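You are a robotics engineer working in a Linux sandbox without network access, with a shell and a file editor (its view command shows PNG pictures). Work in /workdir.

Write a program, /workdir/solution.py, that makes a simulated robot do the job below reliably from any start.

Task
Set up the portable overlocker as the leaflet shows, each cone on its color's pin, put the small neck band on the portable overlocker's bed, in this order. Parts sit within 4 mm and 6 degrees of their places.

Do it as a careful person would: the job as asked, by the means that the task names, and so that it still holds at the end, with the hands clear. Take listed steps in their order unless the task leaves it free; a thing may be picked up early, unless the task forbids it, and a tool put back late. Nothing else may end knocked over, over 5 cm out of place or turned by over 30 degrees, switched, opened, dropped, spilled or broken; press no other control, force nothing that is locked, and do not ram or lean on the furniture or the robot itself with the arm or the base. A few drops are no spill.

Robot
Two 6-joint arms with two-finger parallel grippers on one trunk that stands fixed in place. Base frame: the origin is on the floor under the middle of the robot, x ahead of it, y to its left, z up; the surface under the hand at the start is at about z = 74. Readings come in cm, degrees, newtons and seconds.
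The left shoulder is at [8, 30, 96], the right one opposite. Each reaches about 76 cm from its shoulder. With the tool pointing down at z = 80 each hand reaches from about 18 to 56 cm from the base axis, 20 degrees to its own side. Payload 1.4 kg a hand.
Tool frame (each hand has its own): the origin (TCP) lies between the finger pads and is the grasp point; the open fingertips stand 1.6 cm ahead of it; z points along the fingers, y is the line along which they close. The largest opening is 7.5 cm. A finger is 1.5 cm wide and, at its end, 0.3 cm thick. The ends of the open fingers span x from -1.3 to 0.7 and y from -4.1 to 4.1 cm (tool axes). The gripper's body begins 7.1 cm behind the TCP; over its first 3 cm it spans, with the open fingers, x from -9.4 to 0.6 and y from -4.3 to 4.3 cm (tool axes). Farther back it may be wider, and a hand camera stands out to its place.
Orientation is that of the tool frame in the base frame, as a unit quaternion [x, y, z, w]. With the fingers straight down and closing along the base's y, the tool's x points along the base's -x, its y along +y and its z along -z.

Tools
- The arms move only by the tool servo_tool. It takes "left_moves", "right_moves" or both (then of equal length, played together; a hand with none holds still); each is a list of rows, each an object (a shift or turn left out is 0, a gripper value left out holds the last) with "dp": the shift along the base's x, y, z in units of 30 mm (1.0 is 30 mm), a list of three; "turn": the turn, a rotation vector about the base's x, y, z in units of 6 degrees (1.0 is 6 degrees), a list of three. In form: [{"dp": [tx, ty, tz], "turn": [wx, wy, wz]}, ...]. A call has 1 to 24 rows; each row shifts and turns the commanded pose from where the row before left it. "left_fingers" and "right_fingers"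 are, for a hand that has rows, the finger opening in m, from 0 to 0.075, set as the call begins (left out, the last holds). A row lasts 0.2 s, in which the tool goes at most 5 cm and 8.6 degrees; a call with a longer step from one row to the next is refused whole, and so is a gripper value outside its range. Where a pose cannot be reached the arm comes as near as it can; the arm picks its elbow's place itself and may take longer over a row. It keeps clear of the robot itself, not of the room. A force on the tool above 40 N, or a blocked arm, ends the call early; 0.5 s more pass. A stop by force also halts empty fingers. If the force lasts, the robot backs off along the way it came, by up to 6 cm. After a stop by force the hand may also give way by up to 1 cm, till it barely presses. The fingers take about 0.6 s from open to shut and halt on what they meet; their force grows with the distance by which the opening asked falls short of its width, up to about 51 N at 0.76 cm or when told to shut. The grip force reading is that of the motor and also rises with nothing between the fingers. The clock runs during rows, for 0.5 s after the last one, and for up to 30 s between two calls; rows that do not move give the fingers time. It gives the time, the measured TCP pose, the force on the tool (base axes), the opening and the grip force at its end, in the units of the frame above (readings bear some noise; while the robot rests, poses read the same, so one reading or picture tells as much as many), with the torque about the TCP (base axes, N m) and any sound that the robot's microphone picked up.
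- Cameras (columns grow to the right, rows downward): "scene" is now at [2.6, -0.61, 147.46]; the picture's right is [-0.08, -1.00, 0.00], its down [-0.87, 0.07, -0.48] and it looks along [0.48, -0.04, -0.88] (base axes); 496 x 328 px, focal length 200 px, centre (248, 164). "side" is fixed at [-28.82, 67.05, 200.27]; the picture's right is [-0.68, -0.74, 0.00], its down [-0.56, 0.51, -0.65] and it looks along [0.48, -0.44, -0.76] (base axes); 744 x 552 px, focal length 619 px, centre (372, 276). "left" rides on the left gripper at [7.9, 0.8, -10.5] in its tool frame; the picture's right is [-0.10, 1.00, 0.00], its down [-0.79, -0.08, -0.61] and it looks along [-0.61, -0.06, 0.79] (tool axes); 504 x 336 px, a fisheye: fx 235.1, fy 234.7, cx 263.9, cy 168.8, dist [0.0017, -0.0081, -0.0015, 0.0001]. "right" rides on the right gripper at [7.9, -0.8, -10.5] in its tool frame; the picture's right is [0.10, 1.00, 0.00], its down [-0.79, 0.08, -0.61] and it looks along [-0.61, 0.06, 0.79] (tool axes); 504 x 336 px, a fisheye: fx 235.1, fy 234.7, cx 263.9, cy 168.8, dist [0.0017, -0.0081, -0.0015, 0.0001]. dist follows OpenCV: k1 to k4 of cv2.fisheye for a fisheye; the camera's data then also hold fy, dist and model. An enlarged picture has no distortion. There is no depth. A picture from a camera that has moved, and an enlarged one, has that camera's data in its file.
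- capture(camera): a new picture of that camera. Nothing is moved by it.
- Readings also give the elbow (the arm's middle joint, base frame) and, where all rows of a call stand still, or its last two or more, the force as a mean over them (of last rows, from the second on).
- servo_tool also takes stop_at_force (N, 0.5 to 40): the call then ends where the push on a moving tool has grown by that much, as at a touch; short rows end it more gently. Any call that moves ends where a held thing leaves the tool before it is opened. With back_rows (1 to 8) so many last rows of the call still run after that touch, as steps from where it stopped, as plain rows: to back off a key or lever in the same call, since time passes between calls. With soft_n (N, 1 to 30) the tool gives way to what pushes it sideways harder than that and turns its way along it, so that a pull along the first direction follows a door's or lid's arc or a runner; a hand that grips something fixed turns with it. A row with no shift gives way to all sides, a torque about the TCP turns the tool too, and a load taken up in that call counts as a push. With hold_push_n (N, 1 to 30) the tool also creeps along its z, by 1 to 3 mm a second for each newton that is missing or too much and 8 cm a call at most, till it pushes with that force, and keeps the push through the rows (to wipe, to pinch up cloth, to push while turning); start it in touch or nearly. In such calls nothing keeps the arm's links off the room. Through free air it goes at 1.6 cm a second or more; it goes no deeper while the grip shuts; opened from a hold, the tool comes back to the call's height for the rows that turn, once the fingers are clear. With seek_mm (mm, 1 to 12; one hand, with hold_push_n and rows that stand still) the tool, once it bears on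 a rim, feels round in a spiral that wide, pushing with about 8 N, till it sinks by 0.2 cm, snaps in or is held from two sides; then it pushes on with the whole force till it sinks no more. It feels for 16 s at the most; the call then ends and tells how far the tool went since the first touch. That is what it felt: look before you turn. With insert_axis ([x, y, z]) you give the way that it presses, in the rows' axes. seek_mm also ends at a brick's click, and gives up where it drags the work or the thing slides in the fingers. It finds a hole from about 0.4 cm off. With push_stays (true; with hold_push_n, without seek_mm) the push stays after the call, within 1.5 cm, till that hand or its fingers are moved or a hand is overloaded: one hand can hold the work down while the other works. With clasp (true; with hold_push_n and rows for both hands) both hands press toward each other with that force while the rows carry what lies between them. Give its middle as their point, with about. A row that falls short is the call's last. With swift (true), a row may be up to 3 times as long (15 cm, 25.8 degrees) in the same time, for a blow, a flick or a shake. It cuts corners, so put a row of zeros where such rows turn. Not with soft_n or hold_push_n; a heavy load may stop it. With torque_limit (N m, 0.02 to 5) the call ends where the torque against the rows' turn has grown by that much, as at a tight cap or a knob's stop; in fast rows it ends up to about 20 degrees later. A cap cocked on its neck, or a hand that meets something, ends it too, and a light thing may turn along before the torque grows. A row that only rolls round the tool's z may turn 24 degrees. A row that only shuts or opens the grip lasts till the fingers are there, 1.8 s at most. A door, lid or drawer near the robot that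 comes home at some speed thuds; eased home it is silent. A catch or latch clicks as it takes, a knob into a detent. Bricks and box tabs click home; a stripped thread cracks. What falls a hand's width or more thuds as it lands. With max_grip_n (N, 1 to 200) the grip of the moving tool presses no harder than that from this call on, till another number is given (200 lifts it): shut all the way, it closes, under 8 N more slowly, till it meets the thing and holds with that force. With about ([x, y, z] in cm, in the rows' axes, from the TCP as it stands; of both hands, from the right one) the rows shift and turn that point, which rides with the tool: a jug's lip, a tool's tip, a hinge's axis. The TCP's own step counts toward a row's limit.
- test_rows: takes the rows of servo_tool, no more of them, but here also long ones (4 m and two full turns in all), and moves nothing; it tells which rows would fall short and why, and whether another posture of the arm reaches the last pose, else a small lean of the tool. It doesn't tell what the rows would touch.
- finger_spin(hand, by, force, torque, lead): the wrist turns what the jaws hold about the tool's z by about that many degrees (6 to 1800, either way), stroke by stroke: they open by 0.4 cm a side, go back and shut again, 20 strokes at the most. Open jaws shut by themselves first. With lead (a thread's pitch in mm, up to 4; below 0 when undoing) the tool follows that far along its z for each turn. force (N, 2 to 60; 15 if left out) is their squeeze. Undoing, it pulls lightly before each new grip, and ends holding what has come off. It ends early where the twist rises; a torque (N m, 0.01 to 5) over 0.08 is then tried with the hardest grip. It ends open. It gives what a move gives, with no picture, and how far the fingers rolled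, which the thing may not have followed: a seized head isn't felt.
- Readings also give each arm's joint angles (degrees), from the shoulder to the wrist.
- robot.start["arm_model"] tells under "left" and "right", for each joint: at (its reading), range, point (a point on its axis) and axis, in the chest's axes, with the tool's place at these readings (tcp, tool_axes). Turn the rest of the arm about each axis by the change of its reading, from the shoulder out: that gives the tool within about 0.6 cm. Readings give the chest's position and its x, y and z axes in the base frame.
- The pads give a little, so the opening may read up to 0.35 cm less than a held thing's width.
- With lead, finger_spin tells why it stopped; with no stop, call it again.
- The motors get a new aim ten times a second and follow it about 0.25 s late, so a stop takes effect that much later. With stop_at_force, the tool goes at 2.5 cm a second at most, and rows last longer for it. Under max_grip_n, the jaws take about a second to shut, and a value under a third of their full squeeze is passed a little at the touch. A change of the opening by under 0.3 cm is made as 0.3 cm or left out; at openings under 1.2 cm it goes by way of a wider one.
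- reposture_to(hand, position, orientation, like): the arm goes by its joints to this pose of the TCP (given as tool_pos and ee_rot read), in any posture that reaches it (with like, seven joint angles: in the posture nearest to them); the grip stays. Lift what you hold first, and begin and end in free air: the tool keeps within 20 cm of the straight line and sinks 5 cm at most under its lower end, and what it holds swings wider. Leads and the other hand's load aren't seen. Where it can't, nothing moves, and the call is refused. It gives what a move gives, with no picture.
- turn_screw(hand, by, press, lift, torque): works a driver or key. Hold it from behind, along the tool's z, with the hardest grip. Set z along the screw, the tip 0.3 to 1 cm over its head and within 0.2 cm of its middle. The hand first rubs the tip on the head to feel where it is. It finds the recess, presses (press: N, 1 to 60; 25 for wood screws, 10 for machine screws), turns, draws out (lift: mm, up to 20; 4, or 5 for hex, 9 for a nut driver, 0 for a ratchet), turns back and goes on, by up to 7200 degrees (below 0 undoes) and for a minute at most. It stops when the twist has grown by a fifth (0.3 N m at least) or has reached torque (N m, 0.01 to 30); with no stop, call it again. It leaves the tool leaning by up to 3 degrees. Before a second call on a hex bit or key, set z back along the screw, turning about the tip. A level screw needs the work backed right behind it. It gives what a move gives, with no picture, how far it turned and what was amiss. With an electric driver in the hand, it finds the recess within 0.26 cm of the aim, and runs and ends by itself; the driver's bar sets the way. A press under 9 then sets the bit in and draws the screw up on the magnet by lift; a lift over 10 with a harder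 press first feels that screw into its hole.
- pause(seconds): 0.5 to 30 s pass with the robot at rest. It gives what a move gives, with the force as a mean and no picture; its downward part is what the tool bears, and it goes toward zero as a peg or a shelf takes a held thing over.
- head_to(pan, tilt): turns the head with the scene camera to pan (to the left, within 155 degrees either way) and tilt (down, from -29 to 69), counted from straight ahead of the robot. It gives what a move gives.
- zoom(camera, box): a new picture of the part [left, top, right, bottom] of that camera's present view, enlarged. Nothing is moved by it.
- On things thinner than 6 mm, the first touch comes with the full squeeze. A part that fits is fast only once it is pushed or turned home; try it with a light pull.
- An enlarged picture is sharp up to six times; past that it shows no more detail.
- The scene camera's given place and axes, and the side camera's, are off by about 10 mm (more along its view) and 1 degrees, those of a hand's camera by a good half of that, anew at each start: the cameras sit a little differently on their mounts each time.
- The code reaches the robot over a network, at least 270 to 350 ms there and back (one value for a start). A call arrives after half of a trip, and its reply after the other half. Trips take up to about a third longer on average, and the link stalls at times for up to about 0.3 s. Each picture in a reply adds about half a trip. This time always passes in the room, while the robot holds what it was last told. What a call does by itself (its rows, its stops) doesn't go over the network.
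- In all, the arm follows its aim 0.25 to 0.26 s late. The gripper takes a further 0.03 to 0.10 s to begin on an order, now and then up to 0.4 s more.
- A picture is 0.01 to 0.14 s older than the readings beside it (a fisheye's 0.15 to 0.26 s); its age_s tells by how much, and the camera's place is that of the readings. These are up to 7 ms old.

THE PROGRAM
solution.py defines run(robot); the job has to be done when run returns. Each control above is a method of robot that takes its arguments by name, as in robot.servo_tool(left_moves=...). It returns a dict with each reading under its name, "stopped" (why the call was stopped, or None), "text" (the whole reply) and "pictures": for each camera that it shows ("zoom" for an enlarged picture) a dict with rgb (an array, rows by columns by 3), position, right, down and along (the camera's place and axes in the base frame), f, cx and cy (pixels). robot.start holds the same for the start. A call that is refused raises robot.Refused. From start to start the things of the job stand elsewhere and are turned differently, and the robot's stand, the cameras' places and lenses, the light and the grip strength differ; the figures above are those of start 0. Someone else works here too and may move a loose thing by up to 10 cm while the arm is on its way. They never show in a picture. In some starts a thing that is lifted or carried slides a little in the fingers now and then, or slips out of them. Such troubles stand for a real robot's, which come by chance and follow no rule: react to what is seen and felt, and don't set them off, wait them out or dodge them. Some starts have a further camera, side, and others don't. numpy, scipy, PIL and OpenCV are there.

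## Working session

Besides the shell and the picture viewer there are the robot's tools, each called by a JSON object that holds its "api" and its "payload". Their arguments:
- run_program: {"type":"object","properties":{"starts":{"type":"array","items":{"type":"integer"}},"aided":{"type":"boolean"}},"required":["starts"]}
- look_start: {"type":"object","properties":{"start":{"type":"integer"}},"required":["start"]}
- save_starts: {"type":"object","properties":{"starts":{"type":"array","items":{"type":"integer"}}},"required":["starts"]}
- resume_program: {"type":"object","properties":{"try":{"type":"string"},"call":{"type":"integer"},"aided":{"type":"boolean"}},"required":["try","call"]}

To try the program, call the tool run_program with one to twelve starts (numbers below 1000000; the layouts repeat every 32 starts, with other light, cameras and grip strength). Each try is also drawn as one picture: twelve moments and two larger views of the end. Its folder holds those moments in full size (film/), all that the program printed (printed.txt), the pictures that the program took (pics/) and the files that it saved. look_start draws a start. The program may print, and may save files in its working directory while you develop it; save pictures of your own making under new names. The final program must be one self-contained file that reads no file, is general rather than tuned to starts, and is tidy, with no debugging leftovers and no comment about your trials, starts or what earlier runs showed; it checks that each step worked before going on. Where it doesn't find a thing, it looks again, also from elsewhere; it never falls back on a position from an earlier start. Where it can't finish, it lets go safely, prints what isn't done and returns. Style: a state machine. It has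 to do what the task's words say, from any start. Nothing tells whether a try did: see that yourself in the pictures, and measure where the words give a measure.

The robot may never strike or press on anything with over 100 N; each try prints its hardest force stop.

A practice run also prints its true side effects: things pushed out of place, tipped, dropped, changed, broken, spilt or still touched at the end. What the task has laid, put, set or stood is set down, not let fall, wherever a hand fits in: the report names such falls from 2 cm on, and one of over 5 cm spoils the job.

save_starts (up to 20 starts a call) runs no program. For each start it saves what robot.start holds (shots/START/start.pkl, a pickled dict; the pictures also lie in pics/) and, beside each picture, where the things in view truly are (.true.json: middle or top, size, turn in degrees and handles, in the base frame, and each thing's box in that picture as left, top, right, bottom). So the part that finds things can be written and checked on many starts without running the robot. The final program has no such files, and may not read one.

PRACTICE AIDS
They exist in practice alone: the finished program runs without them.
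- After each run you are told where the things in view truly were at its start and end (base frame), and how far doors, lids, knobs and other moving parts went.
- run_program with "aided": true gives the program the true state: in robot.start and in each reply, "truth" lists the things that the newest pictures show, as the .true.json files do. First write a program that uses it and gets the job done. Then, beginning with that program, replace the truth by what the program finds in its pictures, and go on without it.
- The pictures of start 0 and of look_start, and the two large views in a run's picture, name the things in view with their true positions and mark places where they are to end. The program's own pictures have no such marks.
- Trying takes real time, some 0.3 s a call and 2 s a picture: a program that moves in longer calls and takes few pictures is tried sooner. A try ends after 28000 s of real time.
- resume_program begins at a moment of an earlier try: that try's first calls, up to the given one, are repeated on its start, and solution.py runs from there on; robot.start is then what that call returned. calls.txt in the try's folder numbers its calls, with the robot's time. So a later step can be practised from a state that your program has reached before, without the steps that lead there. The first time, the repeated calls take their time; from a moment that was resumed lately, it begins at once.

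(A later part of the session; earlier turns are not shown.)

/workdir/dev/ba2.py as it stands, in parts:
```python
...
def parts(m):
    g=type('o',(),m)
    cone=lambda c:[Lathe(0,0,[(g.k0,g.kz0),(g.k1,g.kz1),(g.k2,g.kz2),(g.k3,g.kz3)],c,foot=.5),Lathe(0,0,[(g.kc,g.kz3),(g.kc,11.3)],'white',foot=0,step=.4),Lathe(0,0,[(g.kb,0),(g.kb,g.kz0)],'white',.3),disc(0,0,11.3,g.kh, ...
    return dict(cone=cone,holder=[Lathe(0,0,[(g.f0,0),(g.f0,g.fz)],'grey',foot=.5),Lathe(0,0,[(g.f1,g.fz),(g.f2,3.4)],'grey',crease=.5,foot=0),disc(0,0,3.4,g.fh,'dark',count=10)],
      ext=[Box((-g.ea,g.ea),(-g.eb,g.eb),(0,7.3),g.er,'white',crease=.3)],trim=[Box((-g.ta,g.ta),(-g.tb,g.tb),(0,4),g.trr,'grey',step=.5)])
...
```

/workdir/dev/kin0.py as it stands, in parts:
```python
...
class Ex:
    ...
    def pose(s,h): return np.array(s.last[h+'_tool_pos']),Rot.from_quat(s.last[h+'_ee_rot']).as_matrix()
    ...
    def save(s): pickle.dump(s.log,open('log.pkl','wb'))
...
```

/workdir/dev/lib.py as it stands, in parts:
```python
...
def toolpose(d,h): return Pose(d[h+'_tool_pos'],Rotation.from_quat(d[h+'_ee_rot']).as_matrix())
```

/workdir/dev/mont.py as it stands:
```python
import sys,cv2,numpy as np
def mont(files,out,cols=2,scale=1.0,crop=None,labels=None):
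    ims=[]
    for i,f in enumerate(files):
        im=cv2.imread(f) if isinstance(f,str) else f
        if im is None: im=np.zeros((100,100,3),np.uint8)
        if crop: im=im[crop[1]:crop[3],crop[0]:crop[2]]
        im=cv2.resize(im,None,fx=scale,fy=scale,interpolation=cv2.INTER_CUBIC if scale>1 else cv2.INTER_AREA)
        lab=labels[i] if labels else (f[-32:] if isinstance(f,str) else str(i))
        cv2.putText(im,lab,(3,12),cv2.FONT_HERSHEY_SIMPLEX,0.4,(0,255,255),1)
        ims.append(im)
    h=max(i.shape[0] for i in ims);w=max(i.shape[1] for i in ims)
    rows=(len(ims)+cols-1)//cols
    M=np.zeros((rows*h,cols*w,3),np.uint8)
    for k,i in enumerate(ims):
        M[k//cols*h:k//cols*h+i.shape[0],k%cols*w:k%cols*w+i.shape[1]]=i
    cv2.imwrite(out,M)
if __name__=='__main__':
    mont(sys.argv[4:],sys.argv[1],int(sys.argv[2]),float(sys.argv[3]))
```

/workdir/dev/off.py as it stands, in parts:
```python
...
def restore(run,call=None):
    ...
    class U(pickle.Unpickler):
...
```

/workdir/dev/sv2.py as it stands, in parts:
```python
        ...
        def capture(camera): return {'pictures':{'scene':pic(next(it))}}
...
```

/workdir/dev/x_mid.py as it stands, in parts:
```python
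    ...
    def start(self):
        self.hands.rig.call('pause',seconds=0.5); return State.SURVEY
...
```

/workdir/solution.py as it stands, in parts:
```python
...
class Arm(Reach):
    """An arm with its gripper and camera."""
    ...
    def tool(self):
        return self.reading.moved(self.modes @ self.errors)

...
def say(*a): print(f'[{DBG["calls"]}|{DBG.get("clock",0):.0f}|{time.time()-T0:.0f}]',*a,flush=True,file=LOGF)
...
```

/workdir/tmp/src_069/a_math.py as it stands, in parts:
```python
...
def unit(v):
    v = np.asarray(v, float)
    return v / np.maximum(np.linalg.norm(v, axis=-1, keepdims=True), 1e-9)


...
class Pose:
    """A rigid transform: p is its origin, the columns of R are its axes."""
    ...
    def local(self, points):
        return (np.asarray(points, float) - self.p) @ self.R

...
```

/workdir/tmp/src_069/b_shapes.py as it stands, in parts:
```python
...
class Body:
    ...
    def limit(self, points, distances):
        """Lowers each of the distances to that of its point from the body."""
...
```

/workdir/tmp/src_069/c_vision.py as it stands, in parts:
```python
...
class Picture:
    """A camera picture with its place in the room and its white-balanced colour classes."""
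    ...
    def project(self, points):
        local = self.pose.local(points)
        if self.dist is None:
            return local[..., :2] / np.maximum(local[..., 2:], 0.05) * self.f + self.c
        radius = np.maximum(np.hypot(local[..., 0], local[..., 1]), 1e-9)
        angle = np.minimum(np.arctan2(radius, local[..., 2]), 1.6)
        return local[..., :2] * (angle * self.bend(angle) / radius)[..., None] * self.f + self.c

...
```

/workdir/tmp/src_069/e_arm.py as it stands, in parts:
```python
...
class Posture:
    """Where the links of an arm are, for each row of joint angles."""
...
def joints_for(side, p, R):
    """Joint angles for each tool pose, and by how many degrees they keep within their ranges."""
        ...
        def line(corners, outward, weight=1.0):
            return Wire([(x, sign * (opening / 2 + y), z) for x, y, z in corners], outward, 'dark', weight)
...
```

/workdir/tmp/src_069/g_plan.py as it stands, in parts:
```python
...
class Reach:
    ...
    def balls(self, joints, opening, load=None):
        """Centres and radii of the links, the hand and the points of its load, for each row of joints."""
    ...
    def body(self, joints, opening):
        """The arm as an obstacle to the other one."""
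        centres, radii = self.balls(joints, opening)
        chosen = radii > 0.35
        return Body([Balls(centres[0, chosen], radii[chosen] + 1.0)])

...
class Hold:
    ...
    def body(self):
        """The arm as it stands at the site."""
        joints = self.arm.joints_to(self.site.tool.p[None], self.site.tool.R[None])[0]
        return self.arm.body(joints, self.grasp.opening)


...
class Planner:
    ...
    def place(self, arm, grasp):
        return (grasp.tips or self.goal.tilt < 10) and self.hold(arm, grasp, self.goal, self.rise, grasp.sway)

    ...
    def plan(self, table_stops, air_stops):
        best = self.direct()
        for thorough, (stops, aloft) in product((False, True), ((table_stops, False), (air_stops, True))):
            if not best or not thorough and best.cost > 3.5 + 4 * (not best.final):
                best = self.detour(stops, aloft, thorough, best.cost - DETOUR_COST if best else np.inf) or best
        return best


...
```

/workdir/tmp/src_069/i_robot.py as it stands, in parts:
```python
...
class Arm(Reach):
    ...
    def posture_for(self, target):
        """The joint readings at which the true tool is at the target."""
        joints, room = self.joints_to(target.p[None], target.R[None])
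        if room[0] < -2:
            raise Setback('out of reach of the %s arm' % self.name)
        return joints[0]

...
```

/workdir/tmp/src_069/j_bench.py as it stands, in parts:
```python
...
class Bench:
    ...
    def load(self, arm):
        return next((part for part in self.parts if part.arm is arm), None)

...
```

View /workdir/tmp/v2.png

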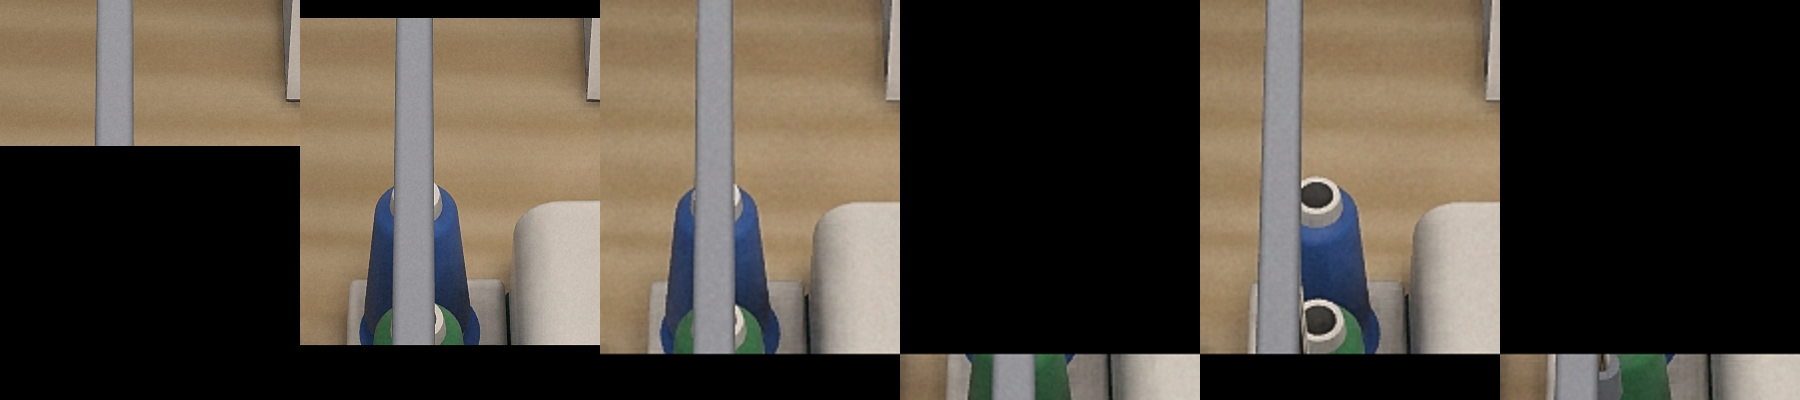

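```bash
cd /workdir && python -c "
from PIL import Image
d='runs/072_start196/pics/'
ims=[Image.open(d+n+'.png') for n in ('600_right','603_right','615_scene')]
W,H=ims[0].size
o=Image.new('RGB',(3*W,H))
for i,m in enumerate(ims): o.paste(m,((i%3)*W,(i//3)*H))
o.save('tmp/v.png')
"; cat runs/072_start196/pics/603_right.json; cat dev/bands.py; grep -h -A9 "== CARRY neck" runs/071_start17[13]/log.txt | cut -c1-160
```

```text
{"position": [27.92, -24.2, 101.83], "right": [-0.9935, -0.1134, 0.0146], "down": [-0.0941, 0.8839, 0.4582], "along": [-0.0649, 0.4538, -0.8887], "f": 235.1, "cx": 263.9, "cy": 168.8, "fy": 234.7, "dist": [0.0017, -0.0081, -0.0015, 0.0001], "model": "fisheye", "age_s": 0.193}import sys,glob,os,subprocess
fs=[]
for d in sys.argv[1:]:
    ps=sorted(glob.glob(d+'/pics/*.png'),key=lambda p:int(os.path.basename(p).split('_')[0]))
    k=max(i for i,p in enumerate(ps) if p.endswith('scene.png'))
    if ps[k-1].endswith('zoom.png'): fs.append(ps[k-1])
print(len(fs),[f.split('/')[1] for f in fs])
subprocess.run(['python','dev/mont.py','tmp/bands.png','4','0.62']+fs)
[583|1035|789] == CARRY neck band
[586|1046|803] == SEAT neck band
[592|1061|825] lower F3 from [-0.   -0.05  1.93] h 0.06 [-0.07  0.01] [1. 1. 5.]
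[594|1066|832] == CHECK neck band
[603|1071|838] survey M [47.97  8.97 74.  ] 1.2 lost [] heaps 3
--
[548|936|743] == CARRY neck band
[553|948|764] == SEAT neck band
[559|964|789] lower F3 from [0.02 0.1  2.02] h 0.04 [-0.06  0.13] [0. 1. 3.]
[561|968|796] == CHECK neck band
[570|973|803] survey M [42.39 13.28 74.  ] -0.9 lost [] heaps 3
```

View /workdir/tmp/v.png

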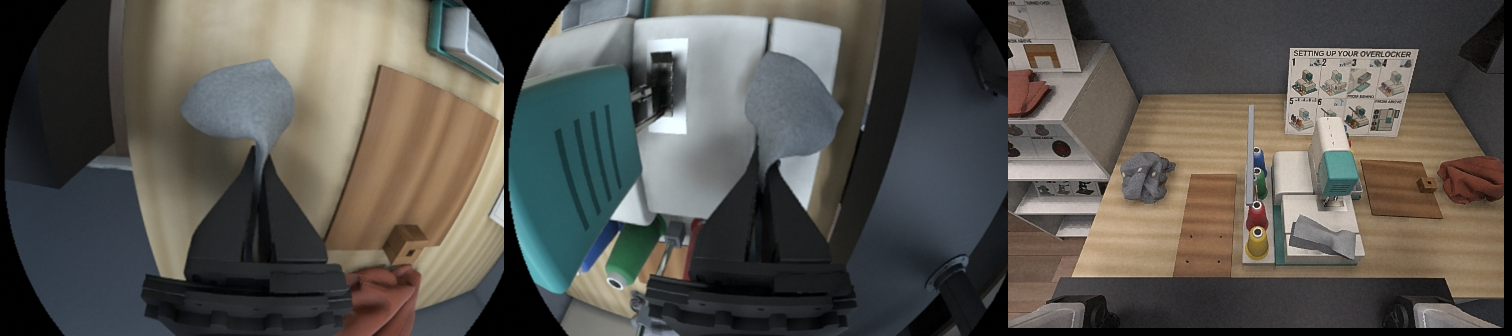

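```bash
cd /workdir && cat > dev/x_treelog.py <<'E'
_send=Arm.send
def send(self,rows,opening=None,**o):
    r=_send(self,rows,opening,**o)
    if all(a.calibrated for a in self.rig.arms):
        t=self.rig.robot.capture(camera='scene').get('truth') or []
        say('move',self.name,len(rows),opening,list(o),self.tool.p,r.get(self.name+'_force'),'TREE',[(x['centre'],x['tilt']) for x in t if x['name']=='thread tree'])
    return r
Arm.send=send
E
dev/mid "0,1,2,3,4,5,6,7,8,9,10" "11"; cat dev/x_treelog.py >> solution.py
```

```text
2964 lines 152 kB
```

{"api": "resume_program", "payload": {"try": "072_start196", "call": 540, "aided": true}}

```text
start 196: the program ran to its end; ended at 1140 s after 110 calls; force stops 0; side effects: none; picture: runs/074_start196/film.png
truly, at the start (base frame, cm): cone holder middle [22.5, 17.8, 76.5], turned 90.0 degrees; thread cone middle [55.5, 18.6, 79.6], turned 91.0 degrees; cone holder middle [22.5, 9.2, 76.5], turned 90.0 degrees; thread cone middle [38.6, 17.6, 80.4], turned -33.0 degrees; cone holder middle [30.5, 23.1, 76.2], turned 5.0 degrees; thread cone middle [46.5, 18.0, 80.4], turned 90.0 degrees; cone holder middle [29.5, 9.2, 76.5], turned 90.0 degrees; thread cone middle [37.5, 9.0, 80.4], turned 90.0 degrees; thread tree middle [45.9, -55.3, 89.0], turned -3.0 degrees; bed extension middle [46.8, -40.4, 78.4], turned -93.0 degrees; trim catcher middle [49.9, -48.2, 76.8], turned -10.0 degrees; small neck band middle [26.5, -44.3, 74.2], its own corners [[23.0, -52.2, 74.1], [29.6, -52.3, 74.1], [29.9, -52.2, 74.2], [23.3, -52.2, 74.3]], 55% lying open; portable overlocker's bed top [26.7, -18.3, 83.5], turned 0.0 degrees; grey cardigan middle [49.5, 35.9, 76.8], its own corners (two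 of the hem, then the upper outer ends) [[50.3, 43.3, 74.3], [56.5, 28.0, 74.3], [49.4, 30.4, 74.5], [43.8, 36.1, 74.2]], the middle of its top edge [55.3, 38.6, 74.2], 16% lying open; fittings board middle [46.4, -47.6, 76.0], turned -93.0 degrees; cone board middle [35.0, 13.5, 75.1], turned -90.0 degrees
truly, at the end (base frame, cm): cone holder middle [32.5, -1.4, 79.2], turned 135.0 degrees; thread cone middle [25.6, -1.5, 83.5], turned 42.0 degrees; cone holder middle [25.5, -1.3, 79.2], turned 85.0 degrees; thread cone middle [32.6, -1.3, 83.5], turned -63.0 degrees; cone holder middle [50.0, -1.3, 79.2], turned 30.0 degrees; thread cone middle [42.9, -1.3, 83.5], turned 65.0 degrees; cone holder middle [43.0, -1.3, 79.2], turned -14.0 degrees; thread cone middle [50.2, -1.2, 83.5], turned 65.0 degrees; thread tree middle [37.8, -1.0, 91.7], turned 0.0 degrees; bed extension middle [24.5, -18.4, 79.8], turned 0.0 degrees; trim catcher middle [47.4, -31.2, 77.2], turned -180.0 degrees; small neck band middle [27.2, -17.9, 84.4], its own corners [[31.5, -11.4, 83.6], [25.2, -10.0, 83.6], [25.0, -10.3, 83.6], [30.7, -10.3, 84.2]], 47% lying open; portable overlocker's bed top [26.7, -18.3, 83.5], turned 0.0 degrees
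all done
real 599s, cpu 16s, 88 calls, 362 MB
```

```bash
cd /workdir && grep -E "move|==|lower" runs/074_start196/log.txt | tr -s ' ' | cut -c1-210 | tail -34
```

```text
[9|960|437] == CALIBRATE neck band
[49|1045|476] move left 18 None [] [ 30.39 30.57 130.77] [1.1, -2.1, -2.1] TREE [([37.7, -1.3, 91.7], 0)]
[49|1045|477] == PLAN neck band 3.3 right w0.6 [ 25.61 -42.91 74.09] 1.7(t9 h99) 1.6(t10 h-90) final 
[49|1045|477] == APPROACH neck band
[50|1048|478] move right 3 7.3999999999999995 ['max_grip_n'] [ 30.19 -28.51 130.89] [0.5, 2.4, 2.1] TREE [([37.7, -1.3, 91.7], 0)]
[51|1054|480] move right 21 None [] [ 25.95 -43.69 83.36] [-2.3, 1.2, 1.7] TREE [([37.7, -1.3, 91.7], 0)]
[52|1054|481] == GRASP neck band
[53|1058|483] move right 4 None ['stop_at_force'] [ 25.75 -43.5 78.75] [0.1, 0.7, 0.9] TREE [([37.7, -1.3, 91.7], 0)]
[54|1060|484] move right 1 None ['stop_at_force'] [ 25.67 -43.2 78.64] [2.4, -3.3, -2.2] TREE [([37.7, -1.3, 91.7], 0)]
[58|1065|487] move right 2 None ['stop_at_force'] [ 25.73 -42.92 77. ] [-1.3, 0.5, 1.1] TREE [([37.7, -1.3, 91.7], 0)]
[59|1066|488] move right 1 None ['stop_at_force'] [ 25.75 -42.8 76.85] [-0.9, -0.8, 1.5] TREE [([37.7, -1.3, 91.7], 0)]
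[60|1072|491] move right 20 None ['hold_push_n', 'insert_axis'] [ 25.68 -42.77 75.93] [-1.3, 0.3, 5.9] TREE [([37.7, -1.3, 91.7], 0)]
[61|1076|492] move right 13 None ['hold_push_n', 'insert_axis'] [ 25.71 -42.73 75.95] [1.1, -2.3, 6.0] TREE [([37.7, -1.3, 91.7], 0)]
[62|1080|498] move right 5 0 ['hold_push_n', 'insert_axis', 'max_grip_n'] [ 25.59 -42.6 75.9 ] [1.4, -4.2, 4.6] TREE [([37.7, -1.3, 91.7], 0)]
[63|1083|503] move right 8 None [] [ 25.69 -42.68 81.52] [-0.9, 0.5, -2.2] TREE [([37.7, -1.3, 91.7], 0)]
[66|1086|507] == CARRY neck band
[67|1095|522] move right 22 None [] [ 28.14 -35.64 96.97] [0.5, 0.2, -2.7] TREE [([37.7, -1.3, 91.7], 0)]
[68|1101|530] move right 22 None [] [ 26.37 -17.63 90.12] [-0.2, 0.0, 2.2] TREE [([37.7, -1.3, 91.7], 0)]
[71|1104|535] == SEAT neck band
[72|1106|538] move right 1 None ['stop_at_force'] [ 26.29 -17.49 89.36] [2.9, 2.5, -0.5] TREE [([37.7, -1.3, 91.7], 0)]
[73|1107|541] move right 1 None ['stop_at_force'] [ 26.38 -17.44 88.67] [-0.2, -0.9, 1.0] TREE [([37.7, -1.3, 91.7], 0)]
[74|1109|544] move right 1 None ['stop_at_force'] [ 26.21 -17.44 87.91] [-1.5, -1.8, 0.8] TREE [([37.7, -1.3, 91.7], 0)]
[75|1111|547] move right 1 None ['stop_at_force'] [ 26.2 -17.36 87.23] [1.3, -1.0, 2.1] TREE [([37.7, -1.3, 91.7], 0)]
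[76|1117|562] move right 24 None ['hold_push_n', 'insert_axis'] [ 26.22 -17.4 85.32] [-0.2, -0.3, 4.7] TREE [([37.8, -1.3, 91.7], 0)]
[77|1123|583] move right 22 None ['hold_push_n', 'insert_axis'] [ 26.22 -17.4 85.31] [-0.7, 0.2, 4.8] TREE [([37.8, -1.3, 91.7], 0)]
[77|1123|583] lower F3 from [0.08 0.03 2.08] h 0.16 [0.04 0.02] [-1. 0. 5.]
[78|1126|590] move right 3 7.3999999999999995 [] [ 26.51 -17.39 85.42] [0.4, 0.0, 1.7] TREE [([37.8, -1.3, 91.7], 0)]
[79|1128|592] move right 6 None [] [ 26.2 -16.2 92.05] [0.4, 0.5, -2.2] TREE [([37.8, -1.0, 91.7], 1)]
[79|1128|592] == CHECK neck band
[80|1134|595] move right 21 None [] [ 29.89 -28.53 130.54] [-0.9, 1.6, -3.4] TREE [([37.8, -1.0, 91.7], 1)]
```

```bash
cd /workdir && ls runs/074_start196/pics | grep png | tail -18 | tr '\n' ' '; python -c "
from PIL import Image
import glob
fs=sorted(glob.glob('runs/074_start196/pics/*scene.png'))[-6:-2]
print(fs)
o=Image.new('RGB',(4*400,560))
for i,f in enumerate(fs): o.paste(Image.open(f).crop((230,100,380,310)).resize((400,560),Image.LANCZOS),(i*400,0))
o.save('tmp/v.png')
"; cat src/e_arm.py | sed -n '/^def hand_shapes/,$p'; grep -n "LINK_RADII" src/e_arm.py
```

```text
678_right.png 680_scene.png 682_scene.png 684_scene.png 686_scene.png 688_scene.png 690_scene.png 692_scene.png 694_scene.png 696_scene.png 697_zoom.png 698_scene.png 699_zoom.png 700_zoom.png 701_zoom.png 702_zoom.png 703_zoom.png 704_zoom.png ['runs/074_start196/pics/688_scene.png', 'runs/074_start196/pics/690_scene.png', 'runs/074_start196/pics/692_scene.png', 'runs/074_start196/pics/694_scene.png']
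def hand_shapes(opening):
    """The gripper, as it hides things from a camera."""
    hulls = [[(x, y, z) for x in (-9.4, 0.6) for y in (-4.5, 4.5) for z in (-6.3, -10)],
             [(x, y, z) for x in (-9.5, -1.2) for y in (-3.2, 3.2) for z in (-9, -17)]]
    for sign in (1, -1):
        for levels in ((FINGER_TIP, -1.3), (-1.3, -4.5), (-4.5, -5.8), (-5.8, -8.5)):
            hulls.append([(x, sign * (opening / 2 + y), z) for z in levels for thickness, edge in [finger_section(z)]
                          for x in (edge, 0.6) for y in (0, thickness)])
    return [Hull(corners, 0.15) for corners in hulls]


def finger_edges(opening):
    """The fingers' outline as their own camera sees it."""
    shapes = []
    for sign in (1, -1):
        def line(corners, outward, weight=1.0):
            return Wire([(x, sign * (opening / 2 + y), z) for x, y, z in corners], outward, 'dark', weight)
        shapes += [line([(0.6, 0.3, 1.45), (0.6, 0.81, -1.3), (0.6, 2.15, -4.5)], sign * Y),
                   line([(-0.76, 0, 1.2), (-1.88, 0.02, 0), (-3.3, 0.12, -1.5), (-4.63, 0.2, -3)], -sign * Y),
                   line([(0.6, 0.1, FINGER_TIP), (0.6, 0.2, FINGER_TIP)], Z, 4.0)]
    return shapes
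80:        """Centres of the balls that stand for the links; LINK_RADII has their sizes."""
87:LINK_RADII = np.array([4.5, 4.5, 5.5, 6, 6, 4.5, 4, 4, 4, 5, 5, 4.2, 3.8, 3.8])
```

View /workdir/tmp/v.png

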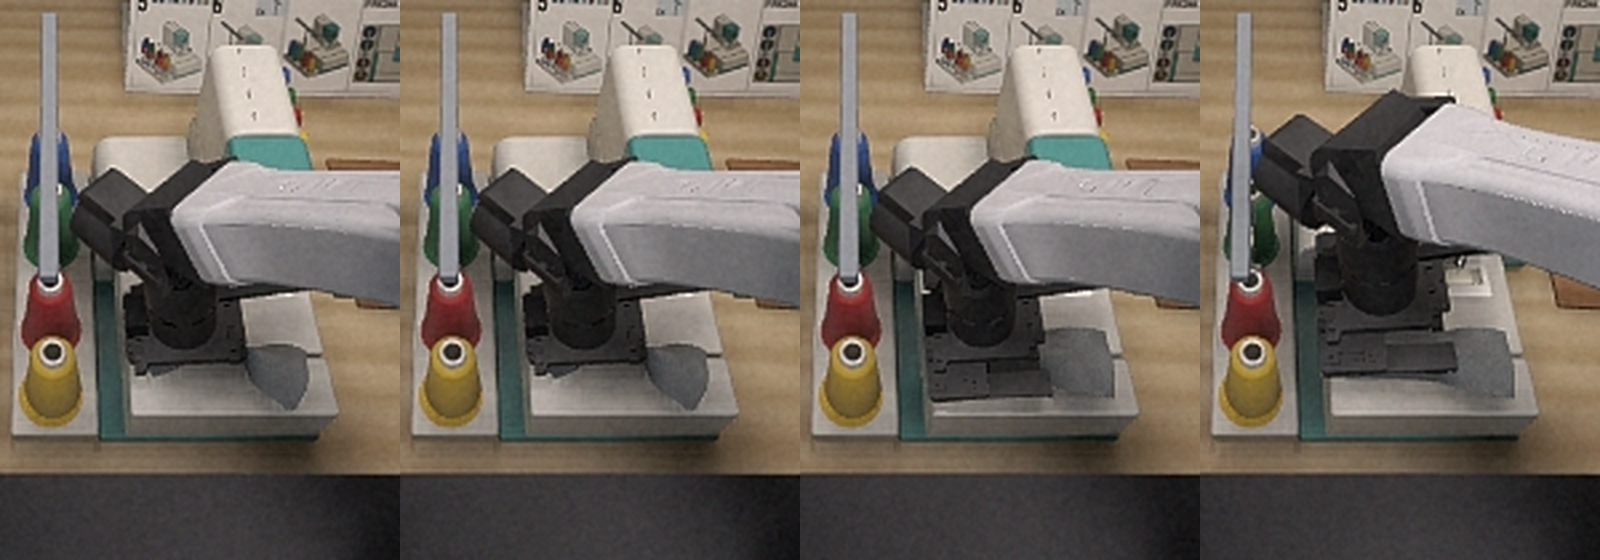

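```bash
cd /workdir && sed -n 1,135p src/e_arm.py; cat dev/lib.py | head -30; ls dev/arm*.py; cat dev/arm2.py | head -40
```

```text
# --------------------------------------------------------------------------- the arms' build

# Joints: azimuth, shoulder, elbow, wrist pitch, wrist yaw, roll.
JOINT_LOW = np.array([-125, -85, 14, -88, -84, -118.0])
JOINT_HIGH = np.array([125, 112, 170, 88, 84, 118.0])
UPPER_ARM, FOREARM, FOREARM_OFFSET, WRIST_LINK = 26.4, 24.5, 6.0, 7.43
WRIST_TO_TCP, HAND_WEIGHT_AT = np.array([4.4, 0, 16.6]), np.array([1.5, 0, 6])
POINTING_DOWN = np.diag([-1.0, 1, -1])
MAX_OPENING, FINGER_TIP = 7.5, 1.6


def about(axis, angles):
    """Rotation matrices about a coordinate axis (0, 1 or 2), one for each angle."""
    angles = np.radians(np.asarray(angles, float))
    a, b = (axis + 1) % 3, (axis + 2) % 3
    result = np.zeros(angles.shape + (3, 3))
    result[..., axis, axis] = 1
    result[..., a, a] = result[..., b, b] = np.cos(angles)
    result[..., b, a], result[..., a, b] = np.sin(angles), -np.sin(angles)
    return result


def aimed(yaw, tilt):
    """The tool's axes when its fingers lean from straight down by tilt, toward the heading yaw."""
    return about(2, yaw) @ about(1, -tilt) @ POINTING_DOWN


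def arm_base(side):
    return np.array([6.0, 30.0 * side, 96.0])


class Posture:
    """Where the links of an arm are, for each row of joint angles."""

    def __init__(self, side, joints):
        self.side, self.joints = side, np.atleast_2d(joints)
        azimuth, shoulder, elbow, pitch, yaw, roll = self.joints.T
        plane = about(2, azimuth)
        self.outward, self.hinge = plane[:, :, 0], plane[:, :, 1]
        self.shoulder = arm_base(side) + 2 * self.outward
        self.elbow = self.shoulder + UPPER_ARM * self.leaning(shoulder)
        self.forearm = self.elbow + FOREARM_OFFSET * self.leaning(shoulder + elbow - 90)
        self.pitch = self.forearm + FOREARM * self.leaning(shoulder + elbow)
        self.wrist = self.pitch + WRIST_LINK * self.leaning(shoulder + elbow + pitch)
        pitched = plane @ about(1, shoulder + elbow + pitch - 180) @ POINTING_DOWN
        self.yaw_axis = pitched[:, :, 0]
        self.R = pitched @ about(0, yaw) @ about(2, roll)
        self.p = self.wrist + self.R @ WRIST_TO_TCP

    def leaning(self, angles):
        return np.sin(np.radians(angles))[:, None] * self.outward + np.cos(np.radians(angles))[:, None] * Z

    def turning(self, axes, centres):
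        """The tool's twist per degree about these axes."""
        axes = np.broadcast_to(axes, self.p.shape)
        return np.c_[np.radians(np.cross(axes, self.p - centres)), axes]

    def error_modes(self):
        """Twists by which the true tool may differ from its reading, each at its usual size."""
        base, zero = arm_base(self.side), np.zeros_like(self.p)
        azimuth = np.radians(self.joints[:, :1])
        swivel, nod = self.turning(Z, base), self.turning(self.hinge, self.pitch)
        overhang = ((self.p - self.pitch) * self.outward).sum(1, keepdims=True) / 15
        sideways = (np.cross(self.R @ HAND_WEIGHT_AT, -Z) * self.yaw_axis).sum(1, keepdims=True) / 3
        lean, wag = self.turning(self.hinge, self.shoulder), self.turning(self.yaw_axis, self.wrist)
        modes = [0.15 * lean * np.sin(np.radians(self.joints[:, 1:2])), 0.12 * wag * sideways,
                 0.3 * swivel, 0.15 * swivel * np.sin(azimuth), 0.15 * swivel * np.cos(azimuth),
                 0.35 * lean, 0.4 * self.turning(self.hinge, self.elbow), 2.1 * nod, 0.35 * nod * overhang,
                 1.4 * wag, 2.3 * self.turning(self.R[:, :, 2], self.wrist),
                 0.15 * np.c_[zero, self.hinge * self.joints[:, 1:2] / 45]]
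        for k, axis in enumerate(np.eye(3)):
            modes += [0.25 * np.c_[self.R[:, :, k], zero], 0.35 * np.c_[zero, self.R[:, :, k]],
                      0.9 * np.c_[zero + axis, zero], 0.5 * self.turning(axis, base), 0.35 * np.c_[zero, zero + axis]]
        modes += [size * np.tile(row, (len(zero), 1)) for size, row in zip(LOCAL_ERROR, np.eye(6))]
        return np.stack(modes, -1)

    def link_balls(self):
        """Centres of the balls that stand for the links; LINK_RADII has their sizes."""
        motor = -4.5 * self.yaw_axis
        return np.stack([a + share * (b - a) for a, b, shares in (
            (self.shoulder, self.elbow, (0.3, 0.53, 0.76, 1)), (self.forearm, self.pitch, (0, 0.2, 0.4, 0.6, 0.8, 1)),
            (self.pitch, self.wrist, (0.5, 1)), (self.pitch + motor, self.wrist + motor, (0.5, 1))) for share in shares], 1)


LINK_RADII = np.array([4.5, 4.5, 5.5, 6, 6, 4.5, 4, 4, 4, 5, 5, 4.2, 3.8, 3.8])
USUAL_SAG = (1.7, 1.8)  # the first two modes, by which the arm gives way to its weight
LOCAL_ERROR = np.array([0.1, 0.1, 0.1, 0.16, 0.16, 0.16])  # the last six modes, which hold only near one posture


def joints_for(side, p, R):
    """Joint angles for each tool pose, and by how many degrees they keep within their ranges."""
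    p, R = np.reshape(p, (-1, 3)), np.reshape(R, (-1, 3, 3))
    wrist = p - R @ WRIST_TO_TCP - arm_base(side)
    azimuth, radius = np.degrees(np.arctan2(wrist[:, 1], wrist[:, 0])), np.hypot(wrist[:, 0], wrist[:, 1])
    local = about(2, -azimuth) @ R
    lean = (np.degrees(np.arctan2(local[:, 0, 2], local[:, 2, 2])) + 60) % 360 - 60
    rest = POINTING_DOWN @ about(1, 180 - lean) @ local
    yaw = np.degrees(np.arctan2(-rest[:, 1, 2], rest[:, 2, 2]))
    roll = np.degrees(np.arctan2(-rest[:, 0, 1], rest[:, 0, 0]))
    out, up = radius - 2 - WRIST_LINK * np.sin(np.radians(lean)), wrist[:, 2] - WRIST_LINK * np.cos(np.radians(lean))
    lower = np.hypot(FOREARM, FOREARM_OFFSET)
    cosine = (out ** 2 + up ** 2 - UPPER_ARM ** 2 - lower ** 2) / (2 * UPPER_ARM * lower)
    bend = np.arccos(np.clip(cosine, -1, 1))
    shoulder = np.degrees(np.arctan2(out, up) - np.arctan2(lower * np.sin(bend), UPPER_ARM + lower * np.cos(bend)))
    elbow = np.degrees(bend + np.arctan2(FOREARM_OFFSET, FOREARM))
    joints = np.c_[azimuth, shoulder, elbow, lean - shoulder - elbow, yaw, roll]
    room = np.minimum(joints - JOINT_LOW, JOINT_HIGH - joints)
    room[:, 2] = np.minimum(room[:, 2], 400 * (1 - cosine) - 6)
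    return joints, np.minimum(room.min(1), 2 * (radius - 10))


def finger_section(z):
    """A finger's thickness and the x of its slanted edge, at this z of the tool frame."""
    levels = [-7, -5.8, -4.5, -1.3, FINGER_TIP]
    return np.interp(z, levels, [2.8, 2.7, 2.15, 0.81, 0.29]), np.interp(z, levels, [-8.8, -8.4, -6.3, -3.1, -0.45])


@lru_cache(maxsize=None)
def hand_balls(side, opening):
    """Rows of x, y, z and radius of the balls that stand for the gripper and its camera."""
    balls = []
    for z in (1.43, 0.9, 0.2, -0.6, -1.5, -2.5, -3.6, -4.8, -6.2):
        thickness, edge = finger_section(z)
        radius = thickness / 2
        count = int(np.ceil((0.6 - edge - thickness) / max(0.55, 0.9 * thickness))) + 1
        balls += [(x, sign * (opening / 2 + radius), z, radius)
                  for x in np.linspace(edge + radius, 0.6 - radius, count) for sign in (1, -1)]
    balls += [(finger_section(z)[1] + 0.3, sign * (opening / 2 + 0.3), z, 0.3)
              for z in np.arange(-7, -0.5, 0.7) for sign in (1, -1)]
    balls += [(x, y, -8.5, 1.7) for x in (-8, -5.6, -3.2, -0.8) for y in (-3, -1, 1, 3)]
    balls += [(x, y, -7.7, 0.8) for x in (-8.8, 0) for y in (-3.7, -1.9, 0, 1.9, 3.7)]
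    balls += [(-4.4, 0, -11.6, 3.6), (-4.4, 0, -14.2, 3.6), (-8.2, 0, -11.3, 2.4), (8.5, 0.8 * side, -11.3, 2.3)]
    balls += [(x, 0.09 * x * side, -9.5 - 0.2 * x, 1.0) for x in (0.5, 2, 3.5, 5)]
import glob,os
import resource; resource.setrlimit(resource.RLIMIT_AS,(3000<<20,3000<<20)); os.environ["OPENBLAS_NUM_THREADS"]="1"
for f in sorted(glob.glob('/workdir/src/[a-z]_*.py')): exec(compile(open(f).read(),f,'exec'))
import pickle,sys,time,json
sys.path.insert(0,'/workdir/dev')
from mont import mont
np.set_printoptions(suppress=True,precision=2,linewidth=170)
def draw(pic,bodies,scale=1,others=(),gamma=1,shade=True):
    im=(255*(pic.rgb[...,::-1]/255.)**gamma).astype(np.uint8)
    if shade: im[pic.free==0,1]=np.minimum(im[pic.free==0,1],235)+20
    im=cv2.resize(im,None,fx=scale,fy=scale,interpolation=cv2.INTER_CUBIC)
    for b in bodies:
        e=Edges(pic,b,[o for o in bodies if o is not b]+list(others),b.pose.p)
        for u,w in zip(e.pixels,e.crease):
            cv2.circle(im,tuple(np.round(((u+.5)*scale-.5)*8).astype(int)),7,(255,255,0) if w else (255,0,255),-1,cv2.LINE_AA,3)
    return im
def load(f): return pickle.load(open(f,'rb'))
def first(d): return list(d['pictures'].values())[0]
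def toolpose(d,h): return Pose(d[h+'_tool_pos'],Rotation.from_quat(d[h+'_ee_rot']).as_matrix())
dev/arm1.py
dev/arm2.py
src=open('/workdir/dev/arm1.py').read(); exec(src[:src.index('for st in OFF:')].replace("    print(h,np.mean","    0 and print(h,np.mean"))
from scipy.optimize import minimize
def jac(h,q):
    T=F(h,q); return np.array([T.twist_to(F(h,q+np.eye(6)[j]*.01))/.01 for j in range(6)]).T
def feats(h,q,d):
    T=F(h,q); J=jac(h,q); tq=torques(h,q); G={}
    for j in range(6): G[f'dq{j}']=J[:,[j]]
    for j in range(1,5): G[f'grav{j}']=J[:,[j]]*tq[j]
    for j in range(6): G[f'sin{j}']=J[:,[j]]*np.array([np.sin(np.radians(q[j])),np.cos(np.radians(q[j]))])
    cq=kin0.ik(h,*d['cmd'][h]); e=cq-q
    for j in range(6): G[f'lag{j}']=J[:,[j]]*np.tanh(e[j]/.1)
    z=np.zeros((3,3))
    G['tshift']=np.vstack([T.R,z]); G['trot']=np.vstack([z,T.R]); G['bshift']=np.vstack([np.eye(3),z])
    G['brot']=np.vstack([np.radians(np.cross(np.eye(3),T.p-[6,30*kin0.SIDE[h],92]).T),np.eye(3)])
    G['wrot']=np.vstack([z,np.eye(3)])
    _,_,(S,E,P,W)=kin0.fk(h,q)
    G['link']=np.vstack([np.array([unit(E-S),unit(P-E),unit(W-P)]).T,z])
    for j in range(6): G[f'rq{j}']=np.r_[np.zeros(3),J[3:,j]][:,None]
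    return G
DS=[]
for st in OFF:
  for h in('left','right'):
    D=[a for a in A if a[0]==st and a[1]==h and a[7]>.6]; y=[];Gs=[];Ns=[]
    for a in D:
        T=Pose(a[3]+OFF[st],a[4])@MOUNT[h].inv(); q=kin0.ik(h,T.p,T.R); tt=Pose(a[5]+OFF[st],a[6])@MOUNT[h].inv()
        y.append(T.twist_to(tt)); Gs.append(feats(h,q,a[2])); Ns.append(np.linalg.inv(a[8]))
    DS.append((st,h,np.concatenate(y),{k:np.vstack([g[k] for g in Gs]) for k in Gs[0]},Ns))
keys=list(DS[0][3]); 
from scipy.linalg import block_diag
KK=[[g[k]@g[k].T for k in keys]+[np.kron(np.eye(len(N)),np.diag([1,1,1,0,0,0.])),np.kron(np.eye(len(N)),np.diag([0,0,0,1,1,1.])),block_diag(*N)] for _,_,_,g,N in DS]
names=keys+['np','nr','meas']
def nll(x):
    s=np.exp(2*x); v=0; gr=np.zeros(len(x))
    for (st,h,y,g,N),K in zip(DS,KK):
        C=sum(a*k for a,k in zip(s,K)); Ci=np.linalg.inv(C); al=Ci@y; v+=.5*y@al+.5*np.linalg.slogdet(C)[1]
        Wm=Ci-np.outer(al,al); gr+=np.array([(Wm*k).sum()*a for a,k in zip(s,K)])
    return v,gr
r=minimize(nll,np.full(len(names),-1.),jac=True,method='L-BFGS-B',bounds=[(-6,2)]*len(names)); s=np.exp(r.x)
print(r.fun,{k:round(float(v),2) for k,v in zip(names,s) if v>.02})
for (st,h,y,g,N),K in zip(DS,KK):
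```

```bash
cd /workdir && cat > tmp/t2.py <<'E'
__name__='x'
exec(open('/workdir/dev/off.py').read())
job=restore('074*',49); h=job.hands; arm=job.arms[1]; job.plan(); l=job.leg; tree=h.parts[10]
R=l.place.tool.R; ims=[]
for n,p in ((692,[26.51,-17.39,85.42]),(694,[26.2,-16.2,92.05])):
    q=arm.posture_for(Pose(p,R)); c,r=arm.balls(q,7.4); c=c[0]
    g=r+9.; tree.body.limit(c,g); k=np.argsort(g-r)[:3]; print(q,k,(g-r)[k],c[k])
    f=f'/workdir/runs/074_start196/pics/{n}_scene.png'; d=json.load(open(f[:-3]+'json')); d['rgb']=cv2.imread(f)[...,::-1].copy(); pic=Picture(d); pic.pose=pic.given@h.rig.askew
    S=5; im=cv2.resize((255*(pic.rgb[...,::-1]/255.)**.5).astype(np.uint8),None,fx=S,fy=S,interpolation=cv2.INTER_CUBIC)
    for i in range(7,14):
        u=pic.project(c[i]); cv2.circle(im,tuple(((u+.5)*S).astype(int)),int(S*r[i]*pic.f[0]/pic.pose.local(c[i])[2]),(0,255,255) if i<12 else (255,0,255),1)
    ims.append(im[110*S:270*S,225*S:365*S])
cv2.imwrite('/workdir/tmp/v.png',np.hstack(ims))
for s in np.linspace(0,1,8):
    q=arm.posture_for(Pose(np.array([26.51,-17.39,85.42])*(1-s)+s*np.array([26.2,-16.2,92.05]),R)); c,r=arm.balls(q,7.4); c=c[0]; g=r+9.; tree.body.limit(c,g); print((g-r).min().round(2),(g-r).argmin(),end='; ')
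E
python tmp/t2.py; python - <<'E'
import pickle
st=pickle.load(open('/workdir/shots/0/start.pkl','rb'))
print(st['arm_model']['right'])
E
```

```text
[ 41.46  13.77 121.77  51.19   7.69 -48.36] [12 13 10] [2.92 4.49 4.64] [[ 31.3   -7.65 104.14]
 [ 30.98  -7.93 100.45]
 [ 27.95 -10.61 104.67]]
[ 43.44   8.99 111.08  66.89   7.44 -46.38] [ 13  12 140] [2.06 3.55 3.76] [[ 30.61  -6.69 107.07]
 [ 30.94  -6.38 110.76]
 [ 26.26  -6.16 101.75]]
2.92 12; 2.67 12; 2.49 12; 2.44 12; 2.49 13; 2.25 13; 2.09 13; 2.06 13; {'at': [-0.01, 27.09, 0.0, 92.8, 60.42, 89.86, -0.24], 'range': [[-148.0, 173.0], [-88.0, 118.0], [0.0, 0.0], [2.0, 175.0], [-88.0, 88.0], [2.0, 178.0], [-118.0, 118.0]], 'point': [[6.0, -30.0, -4.09], [8.0, -30.0, 0.0], [8.0, -30.0, 0.0], [20.02, -30.0, 23.5], [44.25, -30.0, 16.5], [48.16, -30.01, 9.07], [44.2, -30.0, 5.57]], 'axis': [[0.0, 0.0, 1.0], [0.0002, 1.0, 0.0], [0.0, 0.0, 0.0], [0.0002, 1.0, 0.0], [0.0002, 1.0, 0.0], [-1.0, 0.0002, 0.0053], [-0.0053, 0.0024, -1.0]], 'slides': [False, False, False, False, False, False, False], 'tcp': [39.73, -29.99, -7.51], 'tool_axes': [[-1.0, -0.004, 0.0053], [-0.004, 1.0, 0.0024], [-0.0053, 0.0024, -1.0]]}
```

View /workdir/tmp/v.png

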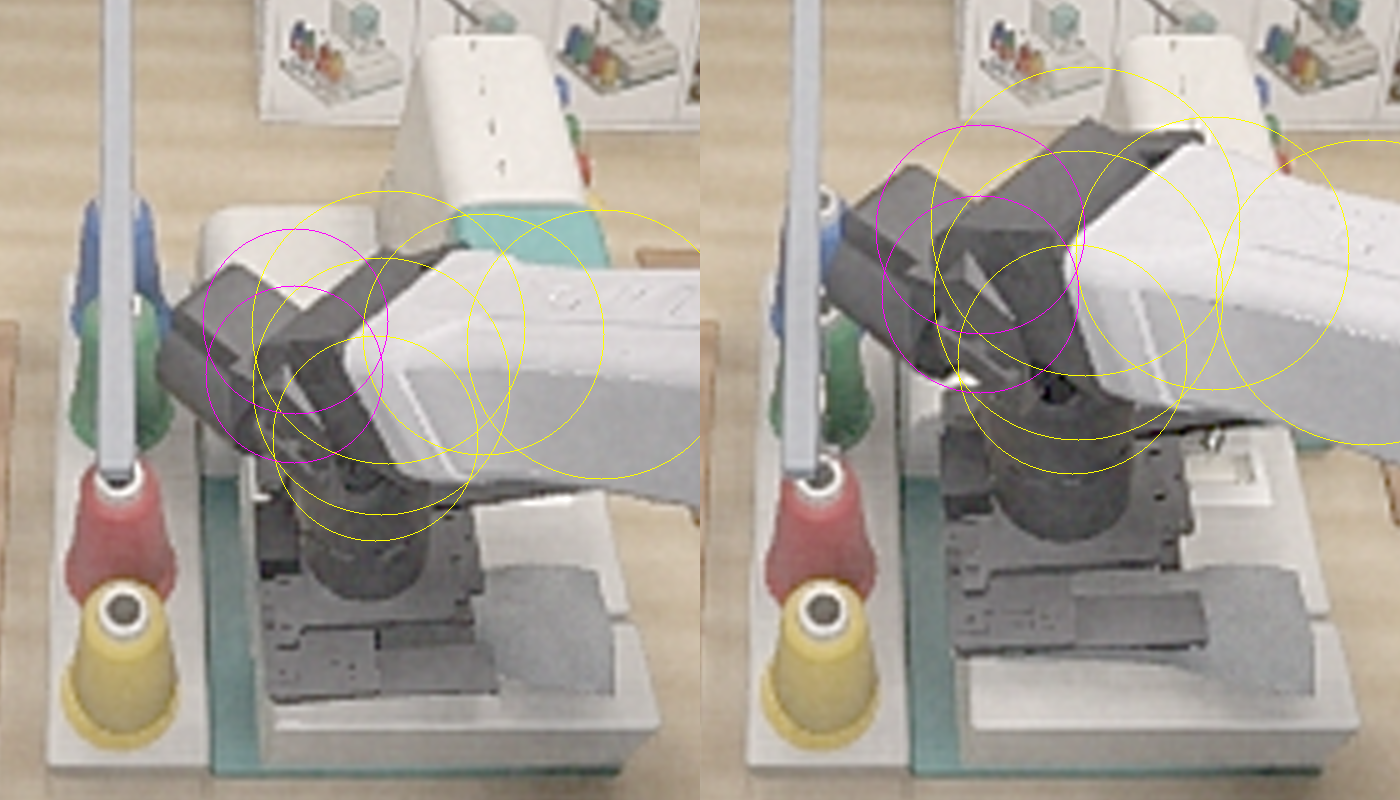

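```bash
cd /workdir && cat > tmp/t2.py <<'E'
__name__='x'
exec(open('/workdir/dev/off.py').read())
job=restore('074*',49); h=job.hands; arm=job.arms[1]; job.plan(); l=job.leg; tree=h.parts[10]
R=l.place.tool.R; ims=[]
A,H,L=eval(sys.argv[1])
def wire(im,pic,q,S,side=-1):
    P=Posture(side,q); a=-P.yaw_axis[0]; hh=P.hinge[0]; ll=unit(P.wrist[0]-P.pitch[0])
    C=np.array([P.wrist[0]+x*a+y*hh+z*ll for x in A for y in H for z in L]); U=((pic.project(C)+.5)*S).astype(int)
    for i in range(8):
        for b in (1,2,4):
            if not i&b: cv2.line(im,tuple(U[i]),tuple(U[i|b]),(255,0,255),1,cv2.LINE_AA)
    for p in (P.wrist[0],P.pitch[0]): cv2.circle(im,tuple(((pic.project(p)+.5)*S).astype(int)),3,(0,255,255),-1)
    c=U.mean(0).astype(int); return cv2.copyMakeBorder(im,*[200]*4,0)[c[1]:c[1]+400,c[0]:c[0]+400]
def get(f,S):
    d=json.load(open(f[:-3]+'json')); d['rgb']=cv2.imread(f)[...,::-1].copy(); pic=Picture(d)
    return pic,cv2.resize((255*(pic.rgb[...,::-1]/255.)**.5).astype(np.uint8),None,fx=S,fy=S,interpolation=cv2.INTER_CUBIC)
for n,p in ((692,[26.51,-17.39,85.42]),(694,[26.2,-16.2,92.05])):
    q=arm.posture_for(Pose(p,R)); pic,im=get(f'/workdir/runs/074_start196/pics/{n}_scene.png',5); pic.pose=pic.given@h.rig.askew
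    ims.append(wire(im,pic,q,5))
for s,cam,sides in ((0,'side',(1,-1)),(0,'scene',(-1,)),(2,'side',(1,-1)),(2,'scene',(1,-1))):
    st=load(f'/workdir/shots/{s}/start.pkl')
    if cam not in st['pictures']: continue
    for side in sides:
        T=toolpose(st,'left' if side>0 else 'right'); q=joints_for(side,T.p,T.R)[0][0]; pic=Picture(st['pictures'][cam])
        im=cv2.resize((255*(pic.rgb[...,::-1]/255.)**.5).astype(np.uint8),None,fx=5,fy=5,interpolation=cv2.INTER_CUBIC)
        ims.append(wire(im,pic,q,5,side))
ims=[m for m in ims if m.shape[:2]==(400,400)]; ims+=[0*ims[0]]*(-len(ims)%4)
cv2.imwrite('/workdir/tmp/v.png',np.vstack([np.hstack(ims[k:k+4]) for k in range(0,len(ims),4)]))
E
python tmp/t2.py "(3.5,8.8),(-3,3),(-3,3)"
```

```text
(no output)
```

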